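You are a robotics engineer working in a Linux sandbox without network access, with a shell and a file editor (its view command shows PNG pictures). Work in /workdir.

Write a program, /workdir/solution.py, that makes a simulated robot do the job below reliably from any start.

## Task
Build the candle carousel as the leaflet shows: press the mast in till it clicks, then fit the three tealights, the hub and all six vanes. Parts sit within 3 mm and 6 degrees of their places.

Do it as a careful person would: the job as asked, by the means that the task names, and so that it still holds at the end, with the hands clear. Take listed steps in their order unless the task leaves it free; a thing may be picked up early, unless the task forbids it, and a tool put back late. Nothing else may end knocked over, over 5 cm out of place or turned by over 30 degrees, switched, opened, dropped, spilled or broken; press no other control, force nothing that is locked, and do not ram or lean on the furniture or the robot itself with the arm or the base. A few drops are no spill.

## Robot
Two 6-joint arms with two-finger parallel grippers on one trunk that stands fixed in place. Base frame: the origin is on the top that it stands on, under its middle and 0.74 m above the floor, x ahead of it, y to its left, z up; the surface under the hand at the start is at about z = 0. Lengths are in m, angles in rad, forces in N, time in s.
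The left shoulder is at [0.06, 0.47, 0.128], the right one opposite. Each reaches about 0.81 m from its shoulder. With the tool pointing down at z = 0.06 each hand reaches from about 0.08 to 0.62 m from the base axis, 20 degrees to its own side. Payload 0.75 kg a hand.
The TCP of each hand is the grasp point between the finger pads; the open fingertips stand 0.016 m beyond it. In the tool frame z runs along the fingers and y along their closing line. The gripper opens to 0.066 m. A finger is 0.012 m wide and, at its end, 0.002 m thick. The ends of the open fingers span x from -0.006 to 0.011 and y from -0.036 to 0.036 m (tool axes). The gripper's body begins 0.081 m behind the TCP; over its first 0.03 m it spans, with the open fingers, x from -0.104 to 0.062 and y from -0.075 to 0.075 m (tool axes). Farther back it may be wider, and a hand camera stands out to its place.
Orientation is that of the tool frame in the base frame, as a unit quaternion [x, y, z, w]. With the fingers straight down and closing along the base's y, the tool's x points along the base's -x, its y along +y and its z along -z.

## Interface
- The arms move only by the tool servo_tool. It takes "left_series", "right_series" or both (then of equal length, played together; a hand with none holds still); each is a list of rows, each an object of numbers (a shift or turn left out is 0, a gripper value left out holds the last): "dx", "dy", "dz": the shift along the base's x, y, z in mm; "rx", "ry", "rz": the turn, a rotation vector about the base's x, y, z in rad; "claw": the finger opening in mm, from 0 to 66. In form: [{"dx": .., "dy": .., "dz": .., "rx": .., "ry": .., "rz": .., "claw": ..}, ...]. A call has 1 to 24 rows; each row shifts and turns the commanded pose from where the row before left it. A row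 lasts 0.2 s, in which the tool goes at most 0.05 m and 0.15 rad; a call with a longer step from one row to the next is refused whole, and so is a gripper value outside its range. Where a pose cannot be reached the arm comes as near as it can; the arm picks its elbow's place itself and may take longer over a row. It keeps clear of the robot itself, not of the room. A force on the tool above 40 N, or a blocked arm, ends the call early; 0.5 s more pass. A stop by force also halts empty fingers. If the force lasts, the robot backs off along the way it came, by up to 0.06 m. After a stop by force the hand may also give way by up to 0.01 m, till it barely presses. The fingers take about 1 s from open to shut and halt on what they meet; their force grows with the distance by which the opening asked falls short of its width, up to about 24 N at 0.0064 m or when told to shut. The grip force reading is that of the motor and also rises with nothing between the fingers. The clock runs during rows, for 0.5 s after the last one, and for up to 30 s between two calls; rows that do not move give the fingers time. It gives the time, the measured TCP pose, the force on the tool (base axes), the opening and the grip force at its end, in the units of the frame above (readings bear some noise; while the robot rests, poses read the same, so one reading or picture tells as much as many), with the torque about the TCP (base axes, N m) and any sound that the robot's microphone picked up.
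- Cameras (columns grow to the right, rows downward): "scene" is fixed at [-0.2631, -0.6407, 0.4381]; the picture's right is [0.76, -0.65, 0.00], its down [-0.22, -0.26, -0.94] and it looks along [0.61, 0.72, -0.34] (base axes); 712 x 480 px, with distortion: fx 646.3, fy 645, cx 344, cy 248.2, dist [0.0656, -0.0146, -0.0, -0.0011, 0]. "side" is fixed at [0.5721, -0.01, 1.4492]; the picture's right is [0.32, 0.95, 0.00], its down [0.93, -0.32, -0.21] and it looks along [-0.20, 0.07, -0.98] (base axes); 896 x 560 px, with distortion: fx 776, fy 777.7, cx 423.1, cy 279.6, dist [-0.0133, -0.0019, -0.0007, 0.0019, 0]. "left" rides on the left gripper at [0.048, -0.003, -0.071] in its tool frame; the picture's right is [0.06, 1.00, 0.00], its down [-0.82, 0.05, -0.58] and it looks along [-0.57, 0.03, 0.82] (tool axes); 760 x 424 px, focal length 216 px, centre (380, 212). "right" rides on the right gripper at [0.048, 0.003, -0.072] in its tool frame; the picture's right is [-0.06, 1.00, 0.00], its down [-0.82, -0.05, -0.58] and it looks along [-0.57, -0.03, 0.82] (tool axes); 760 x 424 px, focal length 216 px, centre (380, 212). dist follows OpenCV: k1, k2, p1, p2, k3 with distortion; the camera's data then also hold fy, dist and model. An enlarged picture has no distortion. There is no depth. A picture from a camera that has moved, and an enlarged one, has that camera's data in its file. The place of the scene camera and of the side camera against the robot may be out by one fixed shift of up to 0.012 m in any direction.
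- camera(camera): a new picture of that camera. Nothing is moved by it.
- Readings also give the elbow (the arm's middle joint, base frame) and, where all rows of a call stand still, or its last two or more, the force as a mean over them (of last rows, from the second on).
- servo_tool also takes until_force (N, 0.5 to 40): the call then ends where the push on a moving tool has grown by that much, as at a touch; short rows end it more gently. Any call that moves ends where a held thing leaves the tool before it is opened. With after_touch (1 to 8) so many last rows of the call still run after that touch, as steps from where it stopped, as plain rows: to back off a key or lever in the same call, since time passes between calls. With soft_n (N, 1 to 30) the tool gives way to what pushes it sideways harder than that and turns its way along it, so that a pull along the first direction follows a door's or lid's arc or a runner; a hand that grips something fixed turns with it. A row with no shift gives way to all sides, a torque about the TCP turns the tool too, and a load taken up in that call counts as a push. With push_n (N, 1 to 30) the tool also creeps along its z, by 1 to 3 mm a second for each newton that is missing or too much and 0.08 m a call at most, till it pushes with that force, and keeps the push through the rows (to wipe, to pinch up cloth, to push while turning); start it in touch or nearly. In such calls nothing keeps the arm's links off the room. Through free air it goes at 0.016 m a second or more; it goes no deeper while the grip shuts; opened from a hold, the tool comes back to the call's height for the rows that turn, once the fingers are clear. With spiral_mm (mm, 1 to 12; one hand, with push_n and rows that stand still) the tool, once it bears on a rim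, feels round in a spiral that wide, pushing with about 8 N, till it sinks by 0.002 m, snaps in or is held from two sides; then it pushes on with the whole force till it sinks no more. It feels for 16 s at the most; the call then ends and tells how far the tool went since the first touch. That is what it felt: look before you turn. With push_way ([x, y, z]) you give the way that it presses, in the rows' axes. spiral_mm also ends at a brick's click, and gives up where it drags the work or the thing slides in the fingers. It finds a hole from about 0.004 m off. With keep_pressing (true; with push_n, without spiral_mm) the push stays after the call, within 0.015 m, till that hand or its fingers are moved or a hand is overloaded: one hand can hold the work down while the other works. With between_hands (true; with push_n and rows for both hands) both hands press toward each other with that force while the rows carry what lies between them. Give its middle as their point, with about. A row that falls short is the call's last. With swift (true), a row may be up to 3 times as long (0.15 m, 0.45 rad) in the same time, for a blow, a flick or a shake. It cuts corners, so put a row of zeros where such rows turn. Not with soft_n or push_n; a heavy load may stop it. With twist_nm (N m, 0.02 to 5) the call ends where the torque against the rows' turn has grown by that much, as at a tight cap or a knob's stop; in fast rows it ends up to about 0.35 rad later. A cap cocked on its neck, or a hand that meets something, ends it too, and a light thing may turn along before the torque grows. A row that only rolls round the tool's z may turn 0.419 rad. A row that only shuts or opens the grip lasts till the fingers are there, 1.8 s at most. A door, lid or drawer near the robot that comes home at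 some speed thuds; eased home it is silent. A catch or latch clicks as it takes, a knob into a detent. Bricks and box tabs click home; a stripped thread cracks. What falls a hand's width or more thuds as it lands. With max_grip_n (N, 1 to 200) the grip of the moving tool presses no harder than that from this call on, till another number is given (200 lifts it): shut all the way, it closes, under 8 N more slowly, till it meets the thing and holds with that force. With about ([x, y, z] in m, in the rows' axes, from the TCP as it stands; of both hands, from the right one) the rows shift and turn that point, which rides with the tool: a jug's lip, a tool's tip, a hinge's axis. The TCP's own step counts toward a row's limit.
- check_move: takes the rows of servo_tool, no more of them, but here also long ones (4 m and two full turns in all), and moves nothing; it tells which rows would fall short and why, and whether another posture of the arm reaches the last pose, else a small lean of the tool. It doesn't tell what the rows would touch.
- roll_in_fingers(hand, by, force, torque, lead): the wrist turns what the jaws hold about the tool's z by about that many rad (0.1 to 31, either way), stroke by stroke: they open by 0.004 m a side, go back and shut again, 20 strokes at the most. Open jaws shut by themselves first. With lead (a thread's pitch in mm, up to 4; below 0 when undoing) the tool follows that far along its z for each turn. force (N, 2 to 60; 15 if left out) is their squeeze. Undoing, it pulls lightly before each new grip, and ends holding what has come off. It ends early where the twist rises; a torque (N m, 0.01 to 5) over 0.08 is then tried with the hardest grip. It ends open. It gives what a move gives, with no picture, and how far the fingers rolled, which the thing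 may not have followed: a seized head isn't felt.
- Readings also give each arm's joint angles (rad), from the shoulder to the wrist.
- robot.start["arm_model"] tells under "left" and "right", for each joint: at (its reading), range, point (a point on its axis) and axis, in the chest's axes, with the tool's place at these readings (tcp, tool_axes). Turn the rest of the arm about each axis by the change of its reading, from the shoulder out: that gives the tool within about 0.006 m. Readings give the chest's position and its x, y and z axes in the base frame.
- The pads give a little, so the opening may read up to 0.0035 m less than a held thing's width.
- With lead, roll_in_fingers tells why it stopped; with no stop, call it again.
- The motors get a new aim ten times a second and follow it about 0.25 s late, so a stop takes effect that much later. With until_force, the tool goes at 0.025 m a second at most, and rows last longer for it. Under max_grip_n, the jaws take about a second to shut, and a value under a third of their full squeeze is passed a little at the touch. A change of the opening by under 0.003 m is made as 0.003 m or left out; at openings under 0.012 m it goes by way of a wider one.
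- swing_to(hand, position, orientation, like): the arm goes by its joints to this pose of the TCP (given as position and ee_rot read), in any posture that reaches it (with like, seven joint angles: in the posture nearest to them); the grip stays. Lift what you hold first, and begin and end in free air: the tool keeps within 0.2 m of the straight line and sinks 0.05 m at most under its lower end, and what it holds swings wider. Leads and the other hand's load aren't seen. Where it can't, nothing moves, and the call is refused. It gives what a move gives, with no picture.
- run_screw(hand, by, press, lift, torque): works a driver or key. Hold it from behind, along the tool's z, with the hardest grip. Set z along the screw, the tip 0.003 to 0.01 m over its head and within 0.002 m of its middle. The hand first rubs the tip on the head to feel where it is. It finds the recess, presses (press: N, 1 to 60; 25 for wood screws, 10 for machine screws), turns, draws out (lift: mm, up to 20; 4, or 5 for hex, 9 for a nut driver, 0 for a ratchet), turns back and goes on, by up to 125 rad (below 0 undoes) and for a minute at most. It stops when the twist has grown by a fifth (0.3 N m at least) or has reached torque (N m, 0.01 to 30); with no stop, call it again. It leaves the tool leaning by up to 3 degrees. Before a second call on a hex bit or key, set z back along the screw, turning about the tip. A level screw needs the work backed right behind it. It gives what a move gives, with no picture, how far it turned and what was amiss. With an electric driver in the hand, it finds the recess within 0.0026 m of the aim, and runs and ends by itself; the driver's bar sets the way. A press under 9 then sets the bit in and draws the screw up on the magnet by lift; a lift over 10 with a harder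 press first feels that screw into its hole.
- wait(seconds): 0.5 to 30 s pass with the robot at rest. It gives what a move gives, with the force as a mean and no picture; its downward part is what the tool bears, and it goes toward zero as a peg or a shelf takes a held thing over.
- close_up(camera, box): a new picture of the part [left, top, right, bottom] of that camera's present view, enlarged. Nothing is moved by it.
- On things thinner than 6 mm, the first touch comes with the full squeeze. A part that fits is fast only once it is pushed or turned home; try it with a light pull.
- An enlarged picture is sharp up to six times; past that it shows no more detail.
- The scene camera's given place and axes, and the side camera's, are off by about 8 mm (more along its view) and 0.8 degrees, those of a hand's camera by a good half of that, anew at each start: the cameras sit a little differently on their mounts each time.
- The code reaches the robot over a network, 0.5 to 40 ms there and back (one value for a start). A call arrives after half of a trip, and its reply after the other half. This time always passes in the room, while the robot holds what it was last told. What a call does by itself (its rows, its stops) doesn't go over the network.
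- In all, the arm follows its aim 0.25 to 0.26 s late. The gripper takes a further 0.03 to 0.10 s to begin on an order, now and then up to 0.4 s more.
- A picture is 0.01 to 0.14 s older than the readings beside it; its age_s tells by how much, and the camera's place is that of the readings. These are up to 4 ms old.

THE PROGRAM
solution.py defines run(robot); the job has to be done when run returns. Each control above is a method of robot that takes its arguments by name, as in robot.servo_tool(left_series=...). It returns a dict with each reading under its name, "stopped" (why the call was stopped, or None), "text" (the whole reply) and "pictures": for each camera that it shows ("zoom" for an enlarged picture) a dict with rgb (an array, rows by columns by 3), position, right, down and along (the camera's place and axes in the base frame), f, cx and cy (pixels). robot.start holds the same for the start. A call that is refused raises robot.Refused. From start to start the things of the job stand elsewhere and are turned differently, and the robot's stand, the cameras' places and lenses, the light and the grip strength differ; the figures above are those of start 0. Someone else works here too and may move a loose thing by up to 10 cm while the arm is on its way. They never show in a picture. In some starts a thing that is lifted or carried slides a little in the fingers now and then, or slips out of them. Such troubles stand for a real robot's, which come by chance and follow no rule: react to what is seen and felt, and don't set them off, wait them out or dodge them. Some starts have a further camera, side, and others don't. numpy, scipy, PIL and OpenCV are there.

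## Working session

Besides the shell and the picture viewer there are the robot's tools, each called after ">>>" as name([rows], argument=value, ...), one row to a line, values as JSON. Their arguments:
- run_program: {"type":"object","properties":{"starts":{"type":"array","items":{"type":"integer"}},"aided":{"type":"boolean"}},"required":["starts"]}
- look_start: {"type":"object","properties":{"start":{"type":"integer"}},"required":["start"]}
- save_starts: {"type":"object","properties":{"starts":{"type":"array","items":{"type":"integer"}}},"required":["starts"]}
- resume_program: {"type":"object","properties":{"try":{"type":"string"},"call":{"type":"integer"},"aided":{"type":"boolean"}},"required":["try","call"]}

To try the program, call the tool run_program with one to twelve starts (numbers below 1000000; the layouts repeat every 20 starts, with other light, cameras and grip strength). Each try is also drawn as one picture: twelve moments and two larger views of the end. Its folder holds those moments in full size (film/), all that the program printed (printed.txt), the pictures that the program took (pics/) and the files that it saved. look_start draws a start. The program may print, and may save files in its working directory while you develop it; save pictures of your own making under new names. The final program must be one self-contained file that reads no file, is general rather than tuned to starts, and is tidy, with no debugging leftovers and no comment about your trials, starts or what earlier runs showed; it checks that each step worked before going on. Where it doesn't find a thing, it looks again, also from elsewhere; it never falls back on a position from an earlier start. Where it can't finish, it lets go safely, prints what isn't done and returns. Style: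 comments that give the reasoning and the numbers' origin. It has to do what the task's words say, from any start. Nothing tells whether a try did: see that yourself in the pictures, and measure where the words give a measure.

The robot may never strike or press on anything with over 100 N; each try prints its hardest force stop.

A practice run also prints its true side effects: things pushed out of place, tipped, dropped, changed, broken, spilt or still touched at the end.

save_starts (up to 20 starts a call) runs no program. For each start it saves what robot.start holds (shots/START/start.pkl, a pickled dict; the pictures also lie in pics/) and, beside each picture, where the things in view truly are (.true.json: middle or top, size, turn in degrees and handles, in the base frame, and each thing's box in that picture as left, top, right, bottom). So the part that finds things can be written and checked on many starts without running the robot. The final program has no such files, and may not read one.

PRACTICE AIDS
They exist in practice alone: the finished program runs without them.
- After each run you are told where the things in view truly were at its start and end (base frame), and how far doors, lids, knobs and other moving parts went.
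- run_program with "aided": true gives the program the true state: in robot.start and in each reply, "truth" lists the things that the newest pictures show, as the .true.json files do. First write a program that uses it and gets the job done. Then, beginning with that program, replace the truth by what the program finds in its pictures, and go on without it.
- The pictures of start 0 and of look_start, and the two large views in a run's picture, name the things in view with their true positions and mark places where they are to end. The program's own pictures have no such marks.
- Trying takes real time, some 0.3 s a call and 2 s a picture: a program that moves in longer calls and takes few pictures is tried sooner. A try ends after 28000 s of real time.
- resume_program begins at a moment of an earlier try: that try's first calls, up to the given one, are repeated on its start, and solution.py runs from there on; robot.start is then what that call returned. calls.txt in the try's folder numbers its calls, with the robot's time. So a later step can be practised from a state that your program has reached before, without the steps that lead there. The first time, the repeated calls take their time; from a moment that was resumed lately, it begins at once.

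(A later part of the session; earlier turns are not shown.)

>>> run_program(starts=[49,50,51,60,61,62,63,64,65,66,67,68], aided=true)

```text
start 49: the program ran to its end; ended at 571 s after 366 calls; force stops 0; side effects: none; picture: runs/029_start49/film.png
truly, at the start (base frame, m): red heart tealight middle [0.314, 0.326, 0.021], turned -172.0 degrees; red heart tealight middle [0.243, 0.198, 0.021], turned 84.0 degrees; red heart tealight middle [0.263, 0.47, 0.021], turned 111.0 degrees; fan hub middle [0.39, 0.39, 0.026], turned -36.0 degrees; petal vane middle [0.263, -0.155, 0.019], turned -178.0 degrees; petal vane middle [0.358, -0.096, 0.029], turned -90.0 degrees; petal vane middle [0.499, -0.082, 0.019], turned -110.0 degrees; petal vane middle [0.219, -0.287, 0.016], turned -40.0 degrees; petal vane middle [0.365, -0.266, 0.019], turned -67.0 degrees; petal vane middle [0.466, -0.253, 0.019], turned 103.0 degrees; brass mast middle [0.443, 0.23, 0.088], turned -90.0 degrees; carousel base middle [0.363, 0.08, 0.019], turned -90.0 degrees; teal work board middle [0.373, 0.08, 0.014], turned -90.0 degrees; candle carousel leaflet middle [0.645, 0.054, 0.133], turned -90.0 degrees
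truly, at the end (base frame, m): red heart tealight middle [0.389, 0.122, 0.035], turned 150.0 degrees; red heart tealight middle [0.313, 0.08, 0.035], turned -89.0 degrees; red heart tealight middle [0.388, 0.036, 0.035], turned 31.0 degrees; fan hub middle [0.363, 0.08, 0.161], turned 94.0 degrees; petal vane middle [0.359, 0.141, 0.161], turned 94.0 degrees; petal vane middle [0.312, 0.046, 0.161], turned -146.0 degrees; petal vane middle [0.308, 0.107, 0.161], turned 154.0 degrees; petal vane middle [0.367, 0.019, 0.161], turned -86.0 degrees; petal vane middle [0.414, 0.114, 0.161], turned 34.0 degrees; petal vane middle [0.418, 0.052, 0.161], turned -26.0 degrees; brass mast middle [0.363, 0.08, 0.09], turned -153.0 degrees; carousel base middle [0.363, 0.08, 0.019], turned -90.0 degrees

start 50: the program ran to its end; ended at 633 s after 397 calls; force stops 0; side effects: none; picture: runs/029_start50/film.png
truly, at the start (base frame, m): red heart tealight middle [0.26, 0.397, 0.021], turned -166.0 degrees; red heart tealight middle [0.162, -0.015, 0.012], turned -156.0 degrees; red heart tealight middle [0.203, 0.336, 0.018], turned 30.0 degrees; fan hub middle [0.459, 0.356, 0.026], turned 133.0 degrees; petal vane middle [0.284, -0.084, 0.019], turned -18.0 degrees; petal vane middle [0.447, -0.181, 0.015], turned -52.0 degrees; petal vane middle [0.491, 0.224, 0.019], turned 75.0 degrees; petal vane middle [0.292, -0.347, 0.019], turned -109.0 degrees; petal vane middle [0.342, -0.225, 0.023], turned -82.0 degrees; petal vane middle [0.452, -0.296, 0.019], turned 62.0 degrees; brass mast middle [0.443, 0.18, 0.088], turned -90.0 degrees; carousel base middle [0.363, 0.03, 0.019], turned -90.0 degrees; teal work board middle [0.373, 0.03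, 0.014], turned -90.0 degrees; candle carousel leaflet middle [0.64, 0.03, 0.133], turned -90.0 degrees
truly, at the end (base frame, m): red heart tealight middle [0.389, -0.012, 0.035], turned 30.0 degrees; red heart tealight middle [0.313, 0.03, 0.035], turned -90.0 degrees; red heart tealight middle [0.387, 0.072, 0.035], turned 150.0 degrees; fan hub middle [0.363, 0.03, 0.161], turned 39.0 degrees; petal vane middle [0.315, -0.008, 0.161], turned -141.0 degrees; petal vane middle [0.411, 0.068, 0.161], turned 39.0 degrees; petal vane middle [0.306, 0.052, 0.161], turned 159.0 degrees; petal vane middle [0.354, 0.091, 0.161], turned 99.0 degrees; petal vane middle [0.372, -0.031, 0.161], turned -81.0 degrees; petal vane middle [0.42, 0.008, 0.161], turned -21.0 degrees; brass mast middle [0.363, 0.03, 0.09], turned 179.0 degrees

start 51: the program ran to its end; ended at 685 s after 400 calls; force stops 0; side effects: none; picture: runs/029_start51/film.png
truly, at the start (base frame, m): red heart tealight middle [0.22, 0.034, 0.021], turned -121.0 degrees; red heart tealight middle [0.207, -0.034, 0.019], turned 144.0 degrees; red heart tealight middle [0.268, 0.32, 0.021], turned 42.0 degrees; fan hub middle [0.467, 0.288, 0.026], turned 25.0 degrees; petal vane middle [0.162, -0.294, 0.011], turned 144.0 degrees; petal vane middle [0.387, -0.208, 0.019], turned -3.0 degrees; petal vane middle [0.498, -0.183, 0.019], turned -64.0 degrees; petal vane middle [0.208, -0.379, 0.014], turned 146.0 degrees; petal vane middle [0.404, -0.383, 0.018], turned -3.0 degrees; petal vane middle [0.483, -0.298, 0.019], turned 135.0 degrees; brass mast middle [0.443, 0.13, 0.088], turned -90.0 degrees; carousel base middle [0.363, -0.02, 0.019], turned -90.0 degrees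; teal work board middle [0.373, -0.02, 0.014], turned -90.0 degrees; candle carousel leaflet middle [0.646, -0.008, 0.133], turned -89.0 degrees
truly, at the end (base frame, m): red heart tealight middle [0.314, -0.021, 0.035], turned -90.0 degrees; red heart tealight middle [0.387, -0.064, 0.035], turned 31.0 degrees; red heart tealight middle [0.388, 0.024, 0.035], turned 150.0 degrees; fan hub middle [0.363, -0.02, 0.161], turned 156.0 degrees; petal vane middle [0.42, -0.045, 0.161], turned -24.0 degrees; petal vane middle [0.313, -0.057, 0.161], turned -144.0 degrees; petal vane middle [0.307, 0.004, 0.161], turned 156.0 degrees; petal vane middle [0.37, -0.081, 0.161], turned -84.0 degrees; petal vane middle [0.356, 0.041, 0.161], turned 96.0 degrees; petal vane middle [0.413, 0.016, 0.161], turned 36.0 degrees; brass mast middle [0.363, -0.02, 0.09], turned -87.0 degrees

start 60: the program ran to its end; ended at 690 s after 454 calls; force stops 0; side effects: none; picture: runs/029_start60/film.png
truly, at the start (base frame, m): red heart tealight middle [0.29, 0.49, 0.017], turned 129.0 degrees; red heart tealight middle [0.232, 0.226, 0.021], turned 48.0 degrees; red heart tealight middle [0.199, 0.149, 0.017], turned -110.0 degrees; fan hub middle [0.359, 0.306, 0.026], turned -102.0 degrees; petal vane middle [0.206, -0.236, 0.01], turned 68.0 degrees; petal vane middle [0.348, -0.06, 0.029], turned 125.0 degrees; petal vane middle [0.451, -0.108, 0.019], turned -10.0 degrees; petal vane middle [0.21, -0.087, 0.015], turned 51.0 degrees; petal vane middle [0.341, -0.219, 0.02], turned 69.0 degrees; petal vane middle [0.521, -0.233, 0.015], turned 122.0 degrees; brass mast middle [0.443, 0.23, 0.088], turned -90.0 degrees; carousel base middle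 [0.363, 0.08, 0.019], turned -90.0 degrees; teal work board middle [0.373, 0.08, 0.014], turned -90.0 degrees; candle carousel leaflet middle [0.64, 0.08, 0.133], turned -90.0 degrees
truly, at the end (base frame, m): red heart tealight middle [0.388, 0.036, 0.035], turned 30.0 degrees; red heart tealight middle [0.389, 0.123, 0.035], turned 150.0 degrees; red heart tealight middle [0.313, 0.08, 0.035], turned -91.0 degrees; fan hub middle [0.363, 0.08, 0.161], turned -37.0 degrees; petal vane middle [0.412, 0.043, 0.161], turned -37.0 degrees; petal vane middle [0.314, 0.117, 0.161], turned 143.0 degrees; petal vane middle [0.42, 0.104, 0.161], turned 23.0 degrees; petal vane middle [0.371, 0.141, 0.161], turned 83.0 degrees; petal vane middle [0.307, 0.056, 0.161], turned -157.0 degrees; petal vane middle [0.356, 0.019, 0.161], turned -97.0 degrees; brass mast middle [0.363, 0.08, 0.09], turned 177.0 degrees; carousel base middle [0.363, 0.08, 0.019], turned -90.0 degrees; teal work board middle [0.373, 0.08, 0.014], turned -90.0 degrees

start 61: the program ran to its end; ended at 569 s after 363 calls; force stops 0; side effects: none; picture: runs/029_start61/film.png
truly, at the start (base frame, m): red heart tealight middle [0.302, 0.048, 0.021], turned 91.0 degrees; red heart tealight middle [0.238, 0.001, 0.021], turned -115.0 degrees; red heart tealight middle [0.242, -0.088, 0.021], turned 30.0 degrees; fan hub middle [0.345, 0.26, 0.026], turned 160.0 degrees; petal vane middle [0.193, -0.364, 0.01], turned 52.0 degrees; petal vane middle [0.358, -0.245, 0.029], turned -90.0 degrees; petal vane middle [0.396, -0.207, 0.02], turned -81.0 degrees; petal vane middle [0.171, -0.18, 0.011], turned -47.0 degrees; petal vane middle [0.385, -0.407, 0.016],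 turned -47.0 degrees; petal vane middle [0.521, -0.351, 0.022], turned -132.0 degrees; brass mast middle [0.443, 0.08, 0.088], turned -90.0 degrees; carousel base middle [0.363, -0.07, 0.019], turned -90.0 degrees; teal work board middle [0.373, -0.07, 0.014], turned -90.0 degrees; candle carousel leaflet middle [0.65, -0.054, 0.133], turned -91.0 degrees
truly, at the end (base frame, m): red heart tealight middle [0.388, -0.028, 0.035], turned 150.0 degrees; red heart tealight middle [0.314, -0.07, 0.035], turned -90.0 degrees; red heart tealight middle [0.389, -0.114, 0.035], turned 29.0 degrees; fan hub middle [0.363, -0.071, 0.161], turned 92.0 degrees; petal vane middle [0.361, -0.009, 0.161], turned 92.0 degrees; petal vane middle [0.415, -0.038, 0.161], turned 31.0 degrees; petal vane middle [0.365, -0.132, 0.161], turned -88.0 degrees; petal vane middle [0.311, -0.103, 0.161], turned -148.0 degrees; petal vane middle [0.417, -0.1, 0.161], turned -28.0 degrees; petal vane middle [0.309, -0.041, 0.161], turned 152.0 degrees; brass mast middle [0.363, -0.07, 0.09], turned -62.0 degrees; carousel base middle [0.363, -0.07, 0.019], turned -90.0 degrees

start 62: the program ran to its end; ended at 738 s after 442 calls; force stops 0; side effects: none; picture: runs/029_start62/film.png
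truly, at the start (base frame, m): red heart tealight middle [0.093, 0.033, 0.012], turned -94.0 degrees; red heart tealight middle [0.033, 0.107, 0.012], turned -35.0 degrees; red heart tealight middle [0.204, 0.353, 0.021], turned -122.0 degrees; fan hub middle [0.347, 0.36, 0.026], turned 68.0 degrees; petal vane middle [0.236, -0.35, 0.018], turned -19.0 degrees; petal vane middle [0.434, 0.105, 0.019], turned 53.0 degrees; petal vane middle [0.436, -0.138, 0.019], turned -117.0 degrees; petal vane middle [0.285, -0.249, 0.023], turned 24.0 degrees; petal vane middle [0.393, -0.25, 0.022], turned 177.0 degrees; petal vane middle [0.388, -0.359, 0.023], turned 146.0 degrees; brass mast middle [0.393, 0.18, 0.088], turned -90.0 degrees; carousel base middle [0.313, 0.03, 0.019], turned -90.0 degrees; teal work board middle [0.323, 0.03, 0.014], turned -90.0 degrees; candle carousel leaflet middle [0.59, 0.03, 0.133], turned -90.0 degrees
truly, at the end (base frame, m): red heart tealight middle [0.339, -0.011, 0.035], turned 30.0 degrees; red heart tealight middle [0.263, 0.029, 0.035], turned -90.0 degrees; red heart tealight middle [0.339, 0.073, 0.035], turned 150.0 degrees; fan hub middle [0.313, 0.03, 0.161], turned 37.0 degrees; petal vane middle [0.304, 0.091, 0.161], turned 98.0 degrees; petal vane middle [0.361, 0.068, 0.161], turned 38.0 degrees; petal vane middle [0.256, 0.054, 0.161], turned 157.0 degrees; petal vane middle [0.321, -0.031, 0.161], turned -82.0 degrees; petal vane middle [0.264, -0.007, 0.161], turned -143.0 degrees; petal vane middle [0.369, 0.005, 0.161], turned -25.0 degrees; brass mast middle [0.313, 0.03, 0.09], turned -3.0 degrees

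start 63: the program ran to its end; ended at 839 s after 510 calls; force stops 0; side effects: none; picture: runs/029_start63/film.png
truly, at the start (base frame, m): red heart tealight middle [0.15, 0.007, 0.012], turned 154.0 degrees; red heart tealight middle [0.232, 0.376, 0.021], turned 94.0 degrees; red heart tealight middle [0.231, 0.086, 0.021], turned 177.0 degrees; fan hub middle [0.391, 0.353, 0.026], turned 135.0 degrees; petal vane middle [0.186, 0.153, 0.01], turned 77.0 degrees; petal vane middle [0.347, -0.116, 0.019], turned 81.0 degrees; petal vane middle [0.504, -0.011, 0.019], turned -104.0 degrees; petal vane middle [0.235, -0.368, 0.014], turned -161.0 degrees; petal vane middle [0.344, -0.326, 0.019], turned -108.0 degrees; petal vane middle [0.467, -0.297, 0.018], turned -151.0 degrees; brass mast middle [0.443, 0.18, 0.088], turned -90.0 degrees; carousel base middle [0.363, 0.03, 0.019], turned -90.0 degrees; teal work board middle [0.373, 0.03, 0.014], turned -90.0 degrees; candle carousel leaflet middle [0.642, 0.046, 0.133], turned -89.0 degrees
truly, at the end (base frame, m): red heart tealight middle [0.389, 0.072, 0.035], turned 150.0 degrees; red heart tealight middle [0.389, -0.013, 0.035], turned 30.0 degrees; red heart tealight middle [0.313, 0.03, 0.035], turned -89.0 degrees; fan hub middle [0.364, 0.03, 0.161], turned 90.0 degrees; petal vane middle [0.417, 0.06, 0.161], turned 30.0 degrees; petal vane middle [0.31, -0.001, 0.161], turned -150.0 degrees; petal vane middle [0.364, 0.091, 0.161], turned 90.0 degrees; petal vane middle [0.31, 0.06, 0.161], turned 150.0 degrees; petal vane middle [0.417, -0.002, 0.161], turned -30.0 degrees; petal vane middle [0.363, -0.032, 0.161], turned -90.0 degrees; brass mast middle [0.363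, 0.029, 0.09], turned 146.0 degrees

start 64: the program ran to its end; ended at 699 s after 441 calls; force stops 0; side effects: none; picture: runs/029_start64/film.png
truly, at the start (base frame, m): red heart tealight middle [0.234, -0.031, 0.021], turned -115.0 degrees; red heart tealight middle [0.165, 0.166, 0.012], turned -52.0 degrees; red heart tealight middle [0.266, 0.356, 0.021], turned 12.0 degrees; fan hub middle [0.436, 0.206, 0.026], turned 144.0 degrees; petal vane middle [0.279, -0.211, 0.02], turned 86.0 degrees; petal vane middle [0.358, -0.196, 0.029], turned -90.0 degrees; petal vane middle [0.445, -0.177, 0.022], turned 143.0 degrees; petal vane middle [0.281, -0.352, 0.019], turned -17.0 degrees; petal vane middle [0.358, -0.321, 0.029], turned -90.0 degrees; petal vane middle [0.502, -0.337, 0.019], turned -58.0 degrees; brass mast middle [0.443, 0.13, 0.088], turned -90.0 degrees; carousel base middle [0.363, -0.02, 0.019], turned -90.0 degrees; teal work board middle [0.373, -0.02, 0.014], turned -90.0 degrees; candle carousel leaflet middle [0.643, -0.037, 0.133], turned -90.0 degrees
truly, at the end (base frame, m): red heart tealight middle [0.314, -0.019, 0.035], turned -90.0 degrees; red heart tealight middle [0.388, 0.024, 0.035], turned 149.0 degrees; red heart tealight middle [0.389, -0.063, 0.035], turned 31.0 degrees; fan hub middle [0.363, -0.02, 0.161], turned 88.0 degrees; petal vane middle [0.36, -0.081, 0.161], turned -92.0 degrees; petal vane middle [0.309, -0.049, 0.161], turned -152.0 degrees; petal vane middle [0.417, 0.009, 0.161], turned 28.0 degrees; petal vane middle [0.415, -0.053, 0.161], turned -32.0 degrees; petal vane middle [0.366, 0.041, 0.161], turned 88.0 degrees; petal vane middle [0.311, 0.013, 0.161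], turned 148.0 degrees; brass mast middle [0.363, -0.02, 0.09], turned -87.0 degrees

start 65: the program ran to its end; ended at 817 s after 502 calls; force stops 0; side effects: none; picture: runs/029_start65/film.png
truly, at the start (base frame, m): red heart tealight middle [0.197, 0.272, 0.021], turned 55.0 degrees; red heart tealight middle [0.143, 0.183, 0.015], turned -53.0 degrees; red heart tealight middle [0.255, 0.344, 0.021], turned 113.0 degrees; fan hub middle [0.435, 0.229, 0.026], turned 116.0 degrees; petal vane middle [0.125, -0.002, 0.013], turned 146.0 degrees; petal vane middle [0.309, -0.192, 0.021], turned 143.0 degrees; petal vane middle [0.43, -0.174, 0.019], turned -134.0 degrees; petal vane middle [0.104, -0.239, 0.011], turned 64.0 degrees; petal vane middle [0.294, -0.416, 0.014], turned -160.0 degrees; petal vane middle [0.403, -0.328, 0.016], turned 17.0 degrees; brass mast middle [0.393, 0.13, 0.088], turned -90.0 degrees; carousel base middle [0.313, -0.02, 0.019], turned -90.0 degrees; teal work board middle [0.323, -0.02, 0.014], turned -90.0 degrees; candle carousel leaflet middle [0.595, -0.033, 0.133], turned -89.0 degrees
truly, at the end (base frame, m): red heart tealight middle [0.337, 0.023, 0.035], turned 150.0 degrees; red heart tealight middle [0.264, -0.022, 0.035], turned -89.0 degrees; red heart tealight middle [0.339, -0.062, 0.035], turned 30.0 degrees; fan hub middle [0.313, -0.02, 0.161], turned -156.0 degrees; petal vane middle [0.306, -0.081, 0.161], turned -96.0 degrees; petal vane middle [0.363, -0.056, 0.161], turned -36.0 degrees; petal vane middle [0.263, 0.016, 0.161], turned 144.0 degrees; petal vane middle [0.368, 0.006, 0.161], turned 26.0 degrees; petal vane middle [0.319, 0.041, 0.161], turned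 84.0 degrees; petal vane middle [0.257, -0.045, 0.161], turned -156.0 degrees; brass mast middle [0.313, -0.02, 0.09], turned -34.0 degrees

start 66: the program ran to its end; ended at 1908 s after 916 calls; force stops 1, the hardest at 44 N; side effects: none; picture: runs/029_start66/film.png
truly, at the start (base frame, m): red heart tealight middle [0.312, 0.403, 0.021], turned -161.0 degrees; red heart tealight middle [0.113, 0.245, 0.012], turned 101.0 degrees; red heart tealight middle [0.227, 0.192, 0.021], turned -19.0 degrees; fan hub middle [0.375, 0.311, 0.026], turned -174.0 degrees; petal vane middle [0.203, 0.047, 0.008], turned -88.0 degrees; petal vane middle [0.358, -0.096, 0.029], turned -90.0 degrees; petal vane middle [0.543, -0.061, 0.017], turned -85.0 degrees; petal vane middle [0.225, -0.233, 0.018], turned -10.0 degrees; petal vane middle [0.409, -0.221, 0.023], turned -147.0 degrees; petal vane middle [0.544, -0.198, 0.01], turned -105.0 degrees; brass mast middle [0.443, 0.23, 0.088], turned -90.0 degrees; carousel base middle [0.363, 0.08, 0.019], turned -90.0 degrees; teal work board middle [0.373, 0.08, 0.014], turned -90.0 degrees; candle carousel leaflet middle [0.645, 0.097, 0.133], turned -90.0 degrees
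truly, at the end (base frame, m): red heart tealight middle [0.388, 0.037, 0.035], turned 30.0 degrees; red heart tealight middle [0.387, 0.123, 0.035], turned 150.0 degrees; red heart tealight middle [0.313, 0.08, 0.035], turned -90.0 degrees; fan hub middle [0.363, 0.08, 0.161], turned -31.0 degrees; petal vane middle [0.31, 0.112, 0.16], turned 149.0 degrees; petal vane middle [0.361, 0.019, 0.161], turned -91.0 degrees; petal vane middle [0.364, 0.142, 0.162], turned 89.0 degrees; petal vane middle [0.225, -0.233, 0.018], turned -10.0 degrees; petal vane middle [0.309, 0.051, 0.159], turned -151.0 degrees; petal vane middle [0.544, -0.198, 0.01], turned -105.0 degrees; brass mast middle [0.363, 0.08, 0.09], turned 148.0 degrees; candle carousel leaflet middle [0.645, 0.097, 0.133], turned -90.0 degrees; teal work board middle [0.373, 0.08, 0.014], turned -90.0 degrees; carousel base middle [0.363, 0.08, 0.019], turned -90.0 degrees
EXC Timeout()

start 67: the program ran to its end; ended at 652 s after 416 calls; force stops 0; side effects: none; picture: runs/029_start67/film.png
truly, at the start (base frame, m): red heart tealight middle [0.144, -0.078, 0.012], turned -174.0 degrees; red heart tealight middle [0.199, 0.052, 0.017], turned 73.0 degrees; red heart tealight middle [0.274, 0.324, 0.021], turned 37.0 degrees; fan hub middle [0.424, 0.323, 0.026], turned 48.0 degrees; petal vane middle [0.278, -0.197, 0.017], turned -23.0 degrees; petal vane middle [0.358, -0.195, 0.029], turned -90.0 degrees; petal vane middle [0.437, -0.148, 0.03], turned 25.0 degrees; petal vane middle [0.206, -0.297, 0.012], turned 1.0 degrees; petal vane middle [0.543, -0.357, 0.01], turned -117.0 degrees; petal vane middle [0.387, -0.326, 0.019], turned 161.0 degrees; brass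 mast middle [0.443, 0.13, 0.088], turned -90.0 degrees; carousel base middle [0.363, -0.02, 0.019], turned -90.0 degrees; teal work board middle [0.373, -0.02, 0.014], turned -90.0 degrees; candle carousel leaflet middle [0.649, -0.04, 0.133], turned -89.0 degrees
truly, at the end (base frame, m): red heart tealight middle [0.313, -0.021, 0.035], turned -89.0 degrees; red heart tealight middle [0.389, 0.023, 0.035], turned 150.0 degrees; red heart tealight middle [0.388, -0.064, 0.035], turned 31.0 degrees; fan hub middle [0.363, -0.02, 0.161], turned -23.0 degrees; petal vane middle [0.306, 0.004, 0.161], turned 157.0 degrees; petal vane middle [0.412, 0.017, 0.161], turned 37.0 degrees; petal vane middle [0.42, -0.044, 0.161], turned -23.0 degrees; petal vane middle [0.371, -0.081, 0.161], turned -83.0 degrees; petal vane middle [0.355, 0.041, 0.161], turned 97.0 degrees; petal vane middle [0.314, -0.057, 0.161], turned -143.0 degrees; brass mast middle [0.363, -0.02, 0.09], turned -85.0 degrees

start 68: the program ran to its end; ended at 732 s after 476 calls; force stops 0; side effects: none; picture: runs/029_start68/film.png
truly, at the start (base frame, m): red heart tealight middle [0.312, 0.23, 0.021], turned 159.0 degrees; red heart tealight middle [0.207, 0.019, 0.019], turned 103.0 degrees; red heart tealight middle [0.22, 0.192, 0.021], turned -121.0 degrees; fan hub middle [0.37, 0.357, 0.026], turned 119.0 degrees; petal vane middle [0.191, -0.265, 0.007], turned -111.0 degrees; petal vane middle [0.358, -0.196, 0.029], turned -90.0 degrees; petal vane middle [0.434, -0.174, 0.03], turned 168.0 degrees; petal vane middle [0.191, -0.123, 0.014], turned 148.0 degrees; petal vane middle [0.506, -0.296, 0.018], turned 90.0 degrees; petal vane middle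 [0.417, -0.376, 0.018], turned -141.0 degrees; brass mast middle [0.443, 0.13, 0.088], turned -90.0 degrees; carousel base middle [0.363, -0.02, 0.019], turned -90.0 degrees; teal work board middle [0.373, -0.02, 0.014], turned -90.0 degrees; candle carousel leaflet middle [0.64, -0.02, 0.133], turned -90.0 degrees
truly, at the end (base frame, m): red heart tealight middle [0.388, 0.022, 0.035], turned 149.0 degrees; red heart tealight middle [0.313, -0.019, 0.035], turned -92.0 degrees; red heart tealight middle [0.388, -0.063, 0.035], turned 31.0 degrees; fan hub middle [0.363, -0.02, 0.161], turned -160.0 degrees; petal vane middle [0.421, 0.001, 0.161], turned 20.0 degrees; petal vane middle [0.305, -0.041, 0.161], turned -160.0 degrees; petal vane middle [0.316, 0.019, 0.161], turned 140.0 degrees; petal vane middle [0.41, -0.06, 0.161], turned -40.0 degrees; petal vane middle [0.352, -0.081, 0.161], turned -100.0 degrees; petal vane middle [0.374, 0.04, 0.161], turned 80.0 degrees; brass mast middle [0.363, -0.02, 0.09], turned -85.0 degrees
```

```bash
cd /workdir; ls runs | tail -15; wc -l src/*
```

```text
025_start59
027_start51
028_start0
029_start49
029_start50
029_start51
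029_start60
029_start61
029_start62
029_start63
029_start64
029_start65
029_start66
029_start67
029_start68
   300 src/a_geom.py
   125 src/b_models.py
   271 src/c_vision.py
   129 src/d_kinematics.py
   226 src/e_arm.py
   219 src/f_scene.py
   233 src/g_finding.py
   228 src/h_cell.py
   374 src/i_grasps.py
   394 src/j_hands.py
   334 src/k_job.py
  2833 total
```

```bash
cd /workdir; cat dev/tr.sh; dev/tr.sh runs/029_* | cut -c1-220 | head -120
```

```text
#!/bin/bash
# troubles per run
for d in "$@"; do echo "== $d $(cat $d/printed.txt | head -3 | tr '\n' ' ') $(tail -1 $d/log.txt | cut -c1-24)"; grep -aE "(Trouble|Lost|Error|Timeout): |TEXT|absent|cut short" $d/log.txt | grep -av "heard: snap" | cut -c1-170 | uniq -c | head -14; done
== runs/029_start49   366   571 real 1138.471
== runs/029_start50   397   633 real 1163.787
      1 <run_path>.Lost: the tealight is not where it was
== runs/029_start51   400   685 real 1259.290
      1 <run_path>.Lost: the tealight is not where it was
== runs/029_start60   454   690 real 1375.678
      1 <run_path>.Trouble: a short straight move is out of reach
== runs/029_start61   363   569 real 1110.457
      1 <run_path>.Lost: the hub is not where it was
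== runs/029_start62   442   738 real 1330.094
      1 <run_path>.Lost: the tealight is not where it was
      1 <run_path>.Lost: the hub is not where it was
      1 <run_path>.Lost: the vane is not where it was
      1 <run_path>.Trouble: a short straight move is out of reach
== runs/029_start63   510   839 real 1643.175
      1 <run_path>.Lost: the tealight is not where it was
      1 <run_path>.Trouble: the hub has turned
      1  432   711 TEXT heard: thud
      2 <run_path>.Lost: the vane is not where it was
== runs/029_start64   441   699 real 1291.901
== runs/029_start65   502   816 real 1486.542
      1 <run_path>.Trouble: the fingers missed the vane
      1 <run_path>.Trouble: the vane has shifted
== runs/029_start66 EXC Timeout()   916  1902 real 3300.002
      1 <run_path>.Lost: the hub is not where it was
      1  279   398 cut short [] stopped in row 11 (right hand): the force on the tool passed its limit at 44 N (the readings are from after the stop); the commanded pose is now t
== runs/029_start67   416   652 real 1210.008
      1 <run_path>.Trouble: a short straight move is out of reach
== runs/029_start68   476   732 real 1388.901
```

```bash
cd /workdir; wc runs/029_start66/log.txt; ls runs/029_start66; cat dev/lg.sh; grep -av "ERR\|^ *$" runs/029_start66/log.txt | cut -c1-200 | awk '$1>=255 && $1<=300' | head -90
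```

```text
  1405  16871 103989 runs/029_start66/log.txt
calls.txt
film
film.png
log.txt
pics
printed.txt
solution.py
state_hub0.pkl
state_hub1.pkl
state_mast1.pkl
state_survey.pkl
state_tealight1.pkl
state_tealight2.pkl
state_tealight3.pkl
state_vane0.pkl
state_vane1.pkl
state_vane2.pkl
state_vane3.pkl
views
#!/bin/bash
# lg.sh run_dir [from-pattern] [n]
sed -n "/${2:-STATE survey}/,\$p" $1/log.txt | grep -v '^ *[~^]*$' | grep -v '^  File\|^    \w' | cut -c1-170 | head -${3:-80}
 257   368 refit vane share 0.98 204 [-0.22 -0.35 -0.42 -0.21 -0.19  0.05]
 264   376 at grasp [1.11 0.01 0.86]
 265   377 shut on 7.7 of 8.9 32.9
 268   379 refit vane share 0.94 161 [-0.49  0.02  0.41 -0.92 -0.15  1.22]
 268   379 DELIVER vane r w9 lean-1 c0.00 -> r w9 lean17 c0.55 on hub yaw -140 spin 0
 271   387 refit vane share 0.88 80 [-0.25 -0.35 -0.82  1.24 -0.75 -0.68]
 271   387 rotor 0.87 1
 271   387 refit hub share 0.99 117 [ 0.67  0.31  0.08 -1.32 -1.19 -0.19]
 272   388 lowered to 17 [ 0.3  -0.01  0.59] [-5.0, -9.7, -3.7]
 273   390 lowered to 7 [ 0.14 -0.59 -6.93] [5.8, 13.9, 4.4]
 274   391 lowered to -3 [0.8  0.07 1.82] [5.2, 10.7, 5.7]
 278   394 rotor 0.24 1
 278   394 refit hub share 0.35 178 [  7.71   7.4   -8.07  19.63 -13.72   9.85]
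 278   394 TROUBLE Traceback (most recent call last):
 278   394 STATE vane0 call 278
 279   398 cut short [] stopped in row 11 (right hand): the force on the tool passed its limit at 44 N (the readings are from after the stop); the commanded pose is now the measured one right [ 0.82  
 287   414 vane [0.6  0.55 0.49 0.49] share 0.20 [  18.98 -192.82   41.9 ]
 287   414 vane [0.53 0.47 0.55 0.47] share 0.24 [  28.59 -214.45   39.23]
 287   414 vane [0.52 0.6  0.57 0.55] share 0.28 [  33.32 -160.47   50.52]
 287   414 vane [0.41 0.47 0.43 0.28] share 0.24 [  92.39 -150.43   68.34]
 287   414 vane [0.43 0.52 0.21 0.39] share 0.33 [  45.1  -152.28   24.81]
 287   414 vane [0.33 0.29 0.3 ] share 0.08 [ 27.91 -32.71  51.66]
 287   414 vane [0.33 0.31 0.32 0.3 ] share 0.05 [ 19.86 -21.35  68.75]
 287   414 hub [-0.21 -0.22 -0.23 -0.24] share 0.11 [  38.49 -180.08    9.09]
 287   414 hub [-0.13 -0.12 -0.12 -0.14] share 0.11 [  35.67 -184.08    9.04]
 287   414 hub [0.49 0.36 0.4  0.42] share 0.34 [  38.13 -175.59   52.47]
 287   414 hub [0.46 0.32 0.4  0.32] share 0.27 [  39.9  -188.87   53.73]
 287   414 found [] hints [array([ 0.02, -0.11,  0.04]), array([ 0.03, -0.14,  0.04]), array([ 0.01, -0.17,  0.05]), array([ 0.01, -0.14,  0.06])]
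 289   421 vane [0.46 0.45 0.42] share 0.25 [ 108.17 -177.04   55.43]
 289   421 vane [0.47 0.46 0.43] share 0.26 [ 111.13 -185.92   54.26]
 289   421 vane [0.37 0.39 0.18 0.26] share 0.40 [ 100.23 -161.76   46.35]
 289   421 vane [0.48 0.33 0.27 0.39] share 0.43 [  99.95 -158.19   48.23]
 289   421 found [] hints [array([ 0.08, -0.13,  0.03]), array([ 0.09, -0.1 ,  0.02]), array([ 0.1 , -0.17,  0.05]), array([ 0.  , -0.15,  0.07])]
 292   430 found [] hints [array([-0.01,  0.09,  0.05]), array([0.05, 0.01, 0.06]), array([ 0.1 , -0.17,  0.05]), array([ 0.  , -0.15,  0.07])]
 292   430 STATE hub0 call 292
 294   435 left share 0.69 815 [1.25 0.13]
 296   437 left share 0.62 356 [8.77 0.91]
 299   444 left share 0.86 1026 [1.1  0.21]
```

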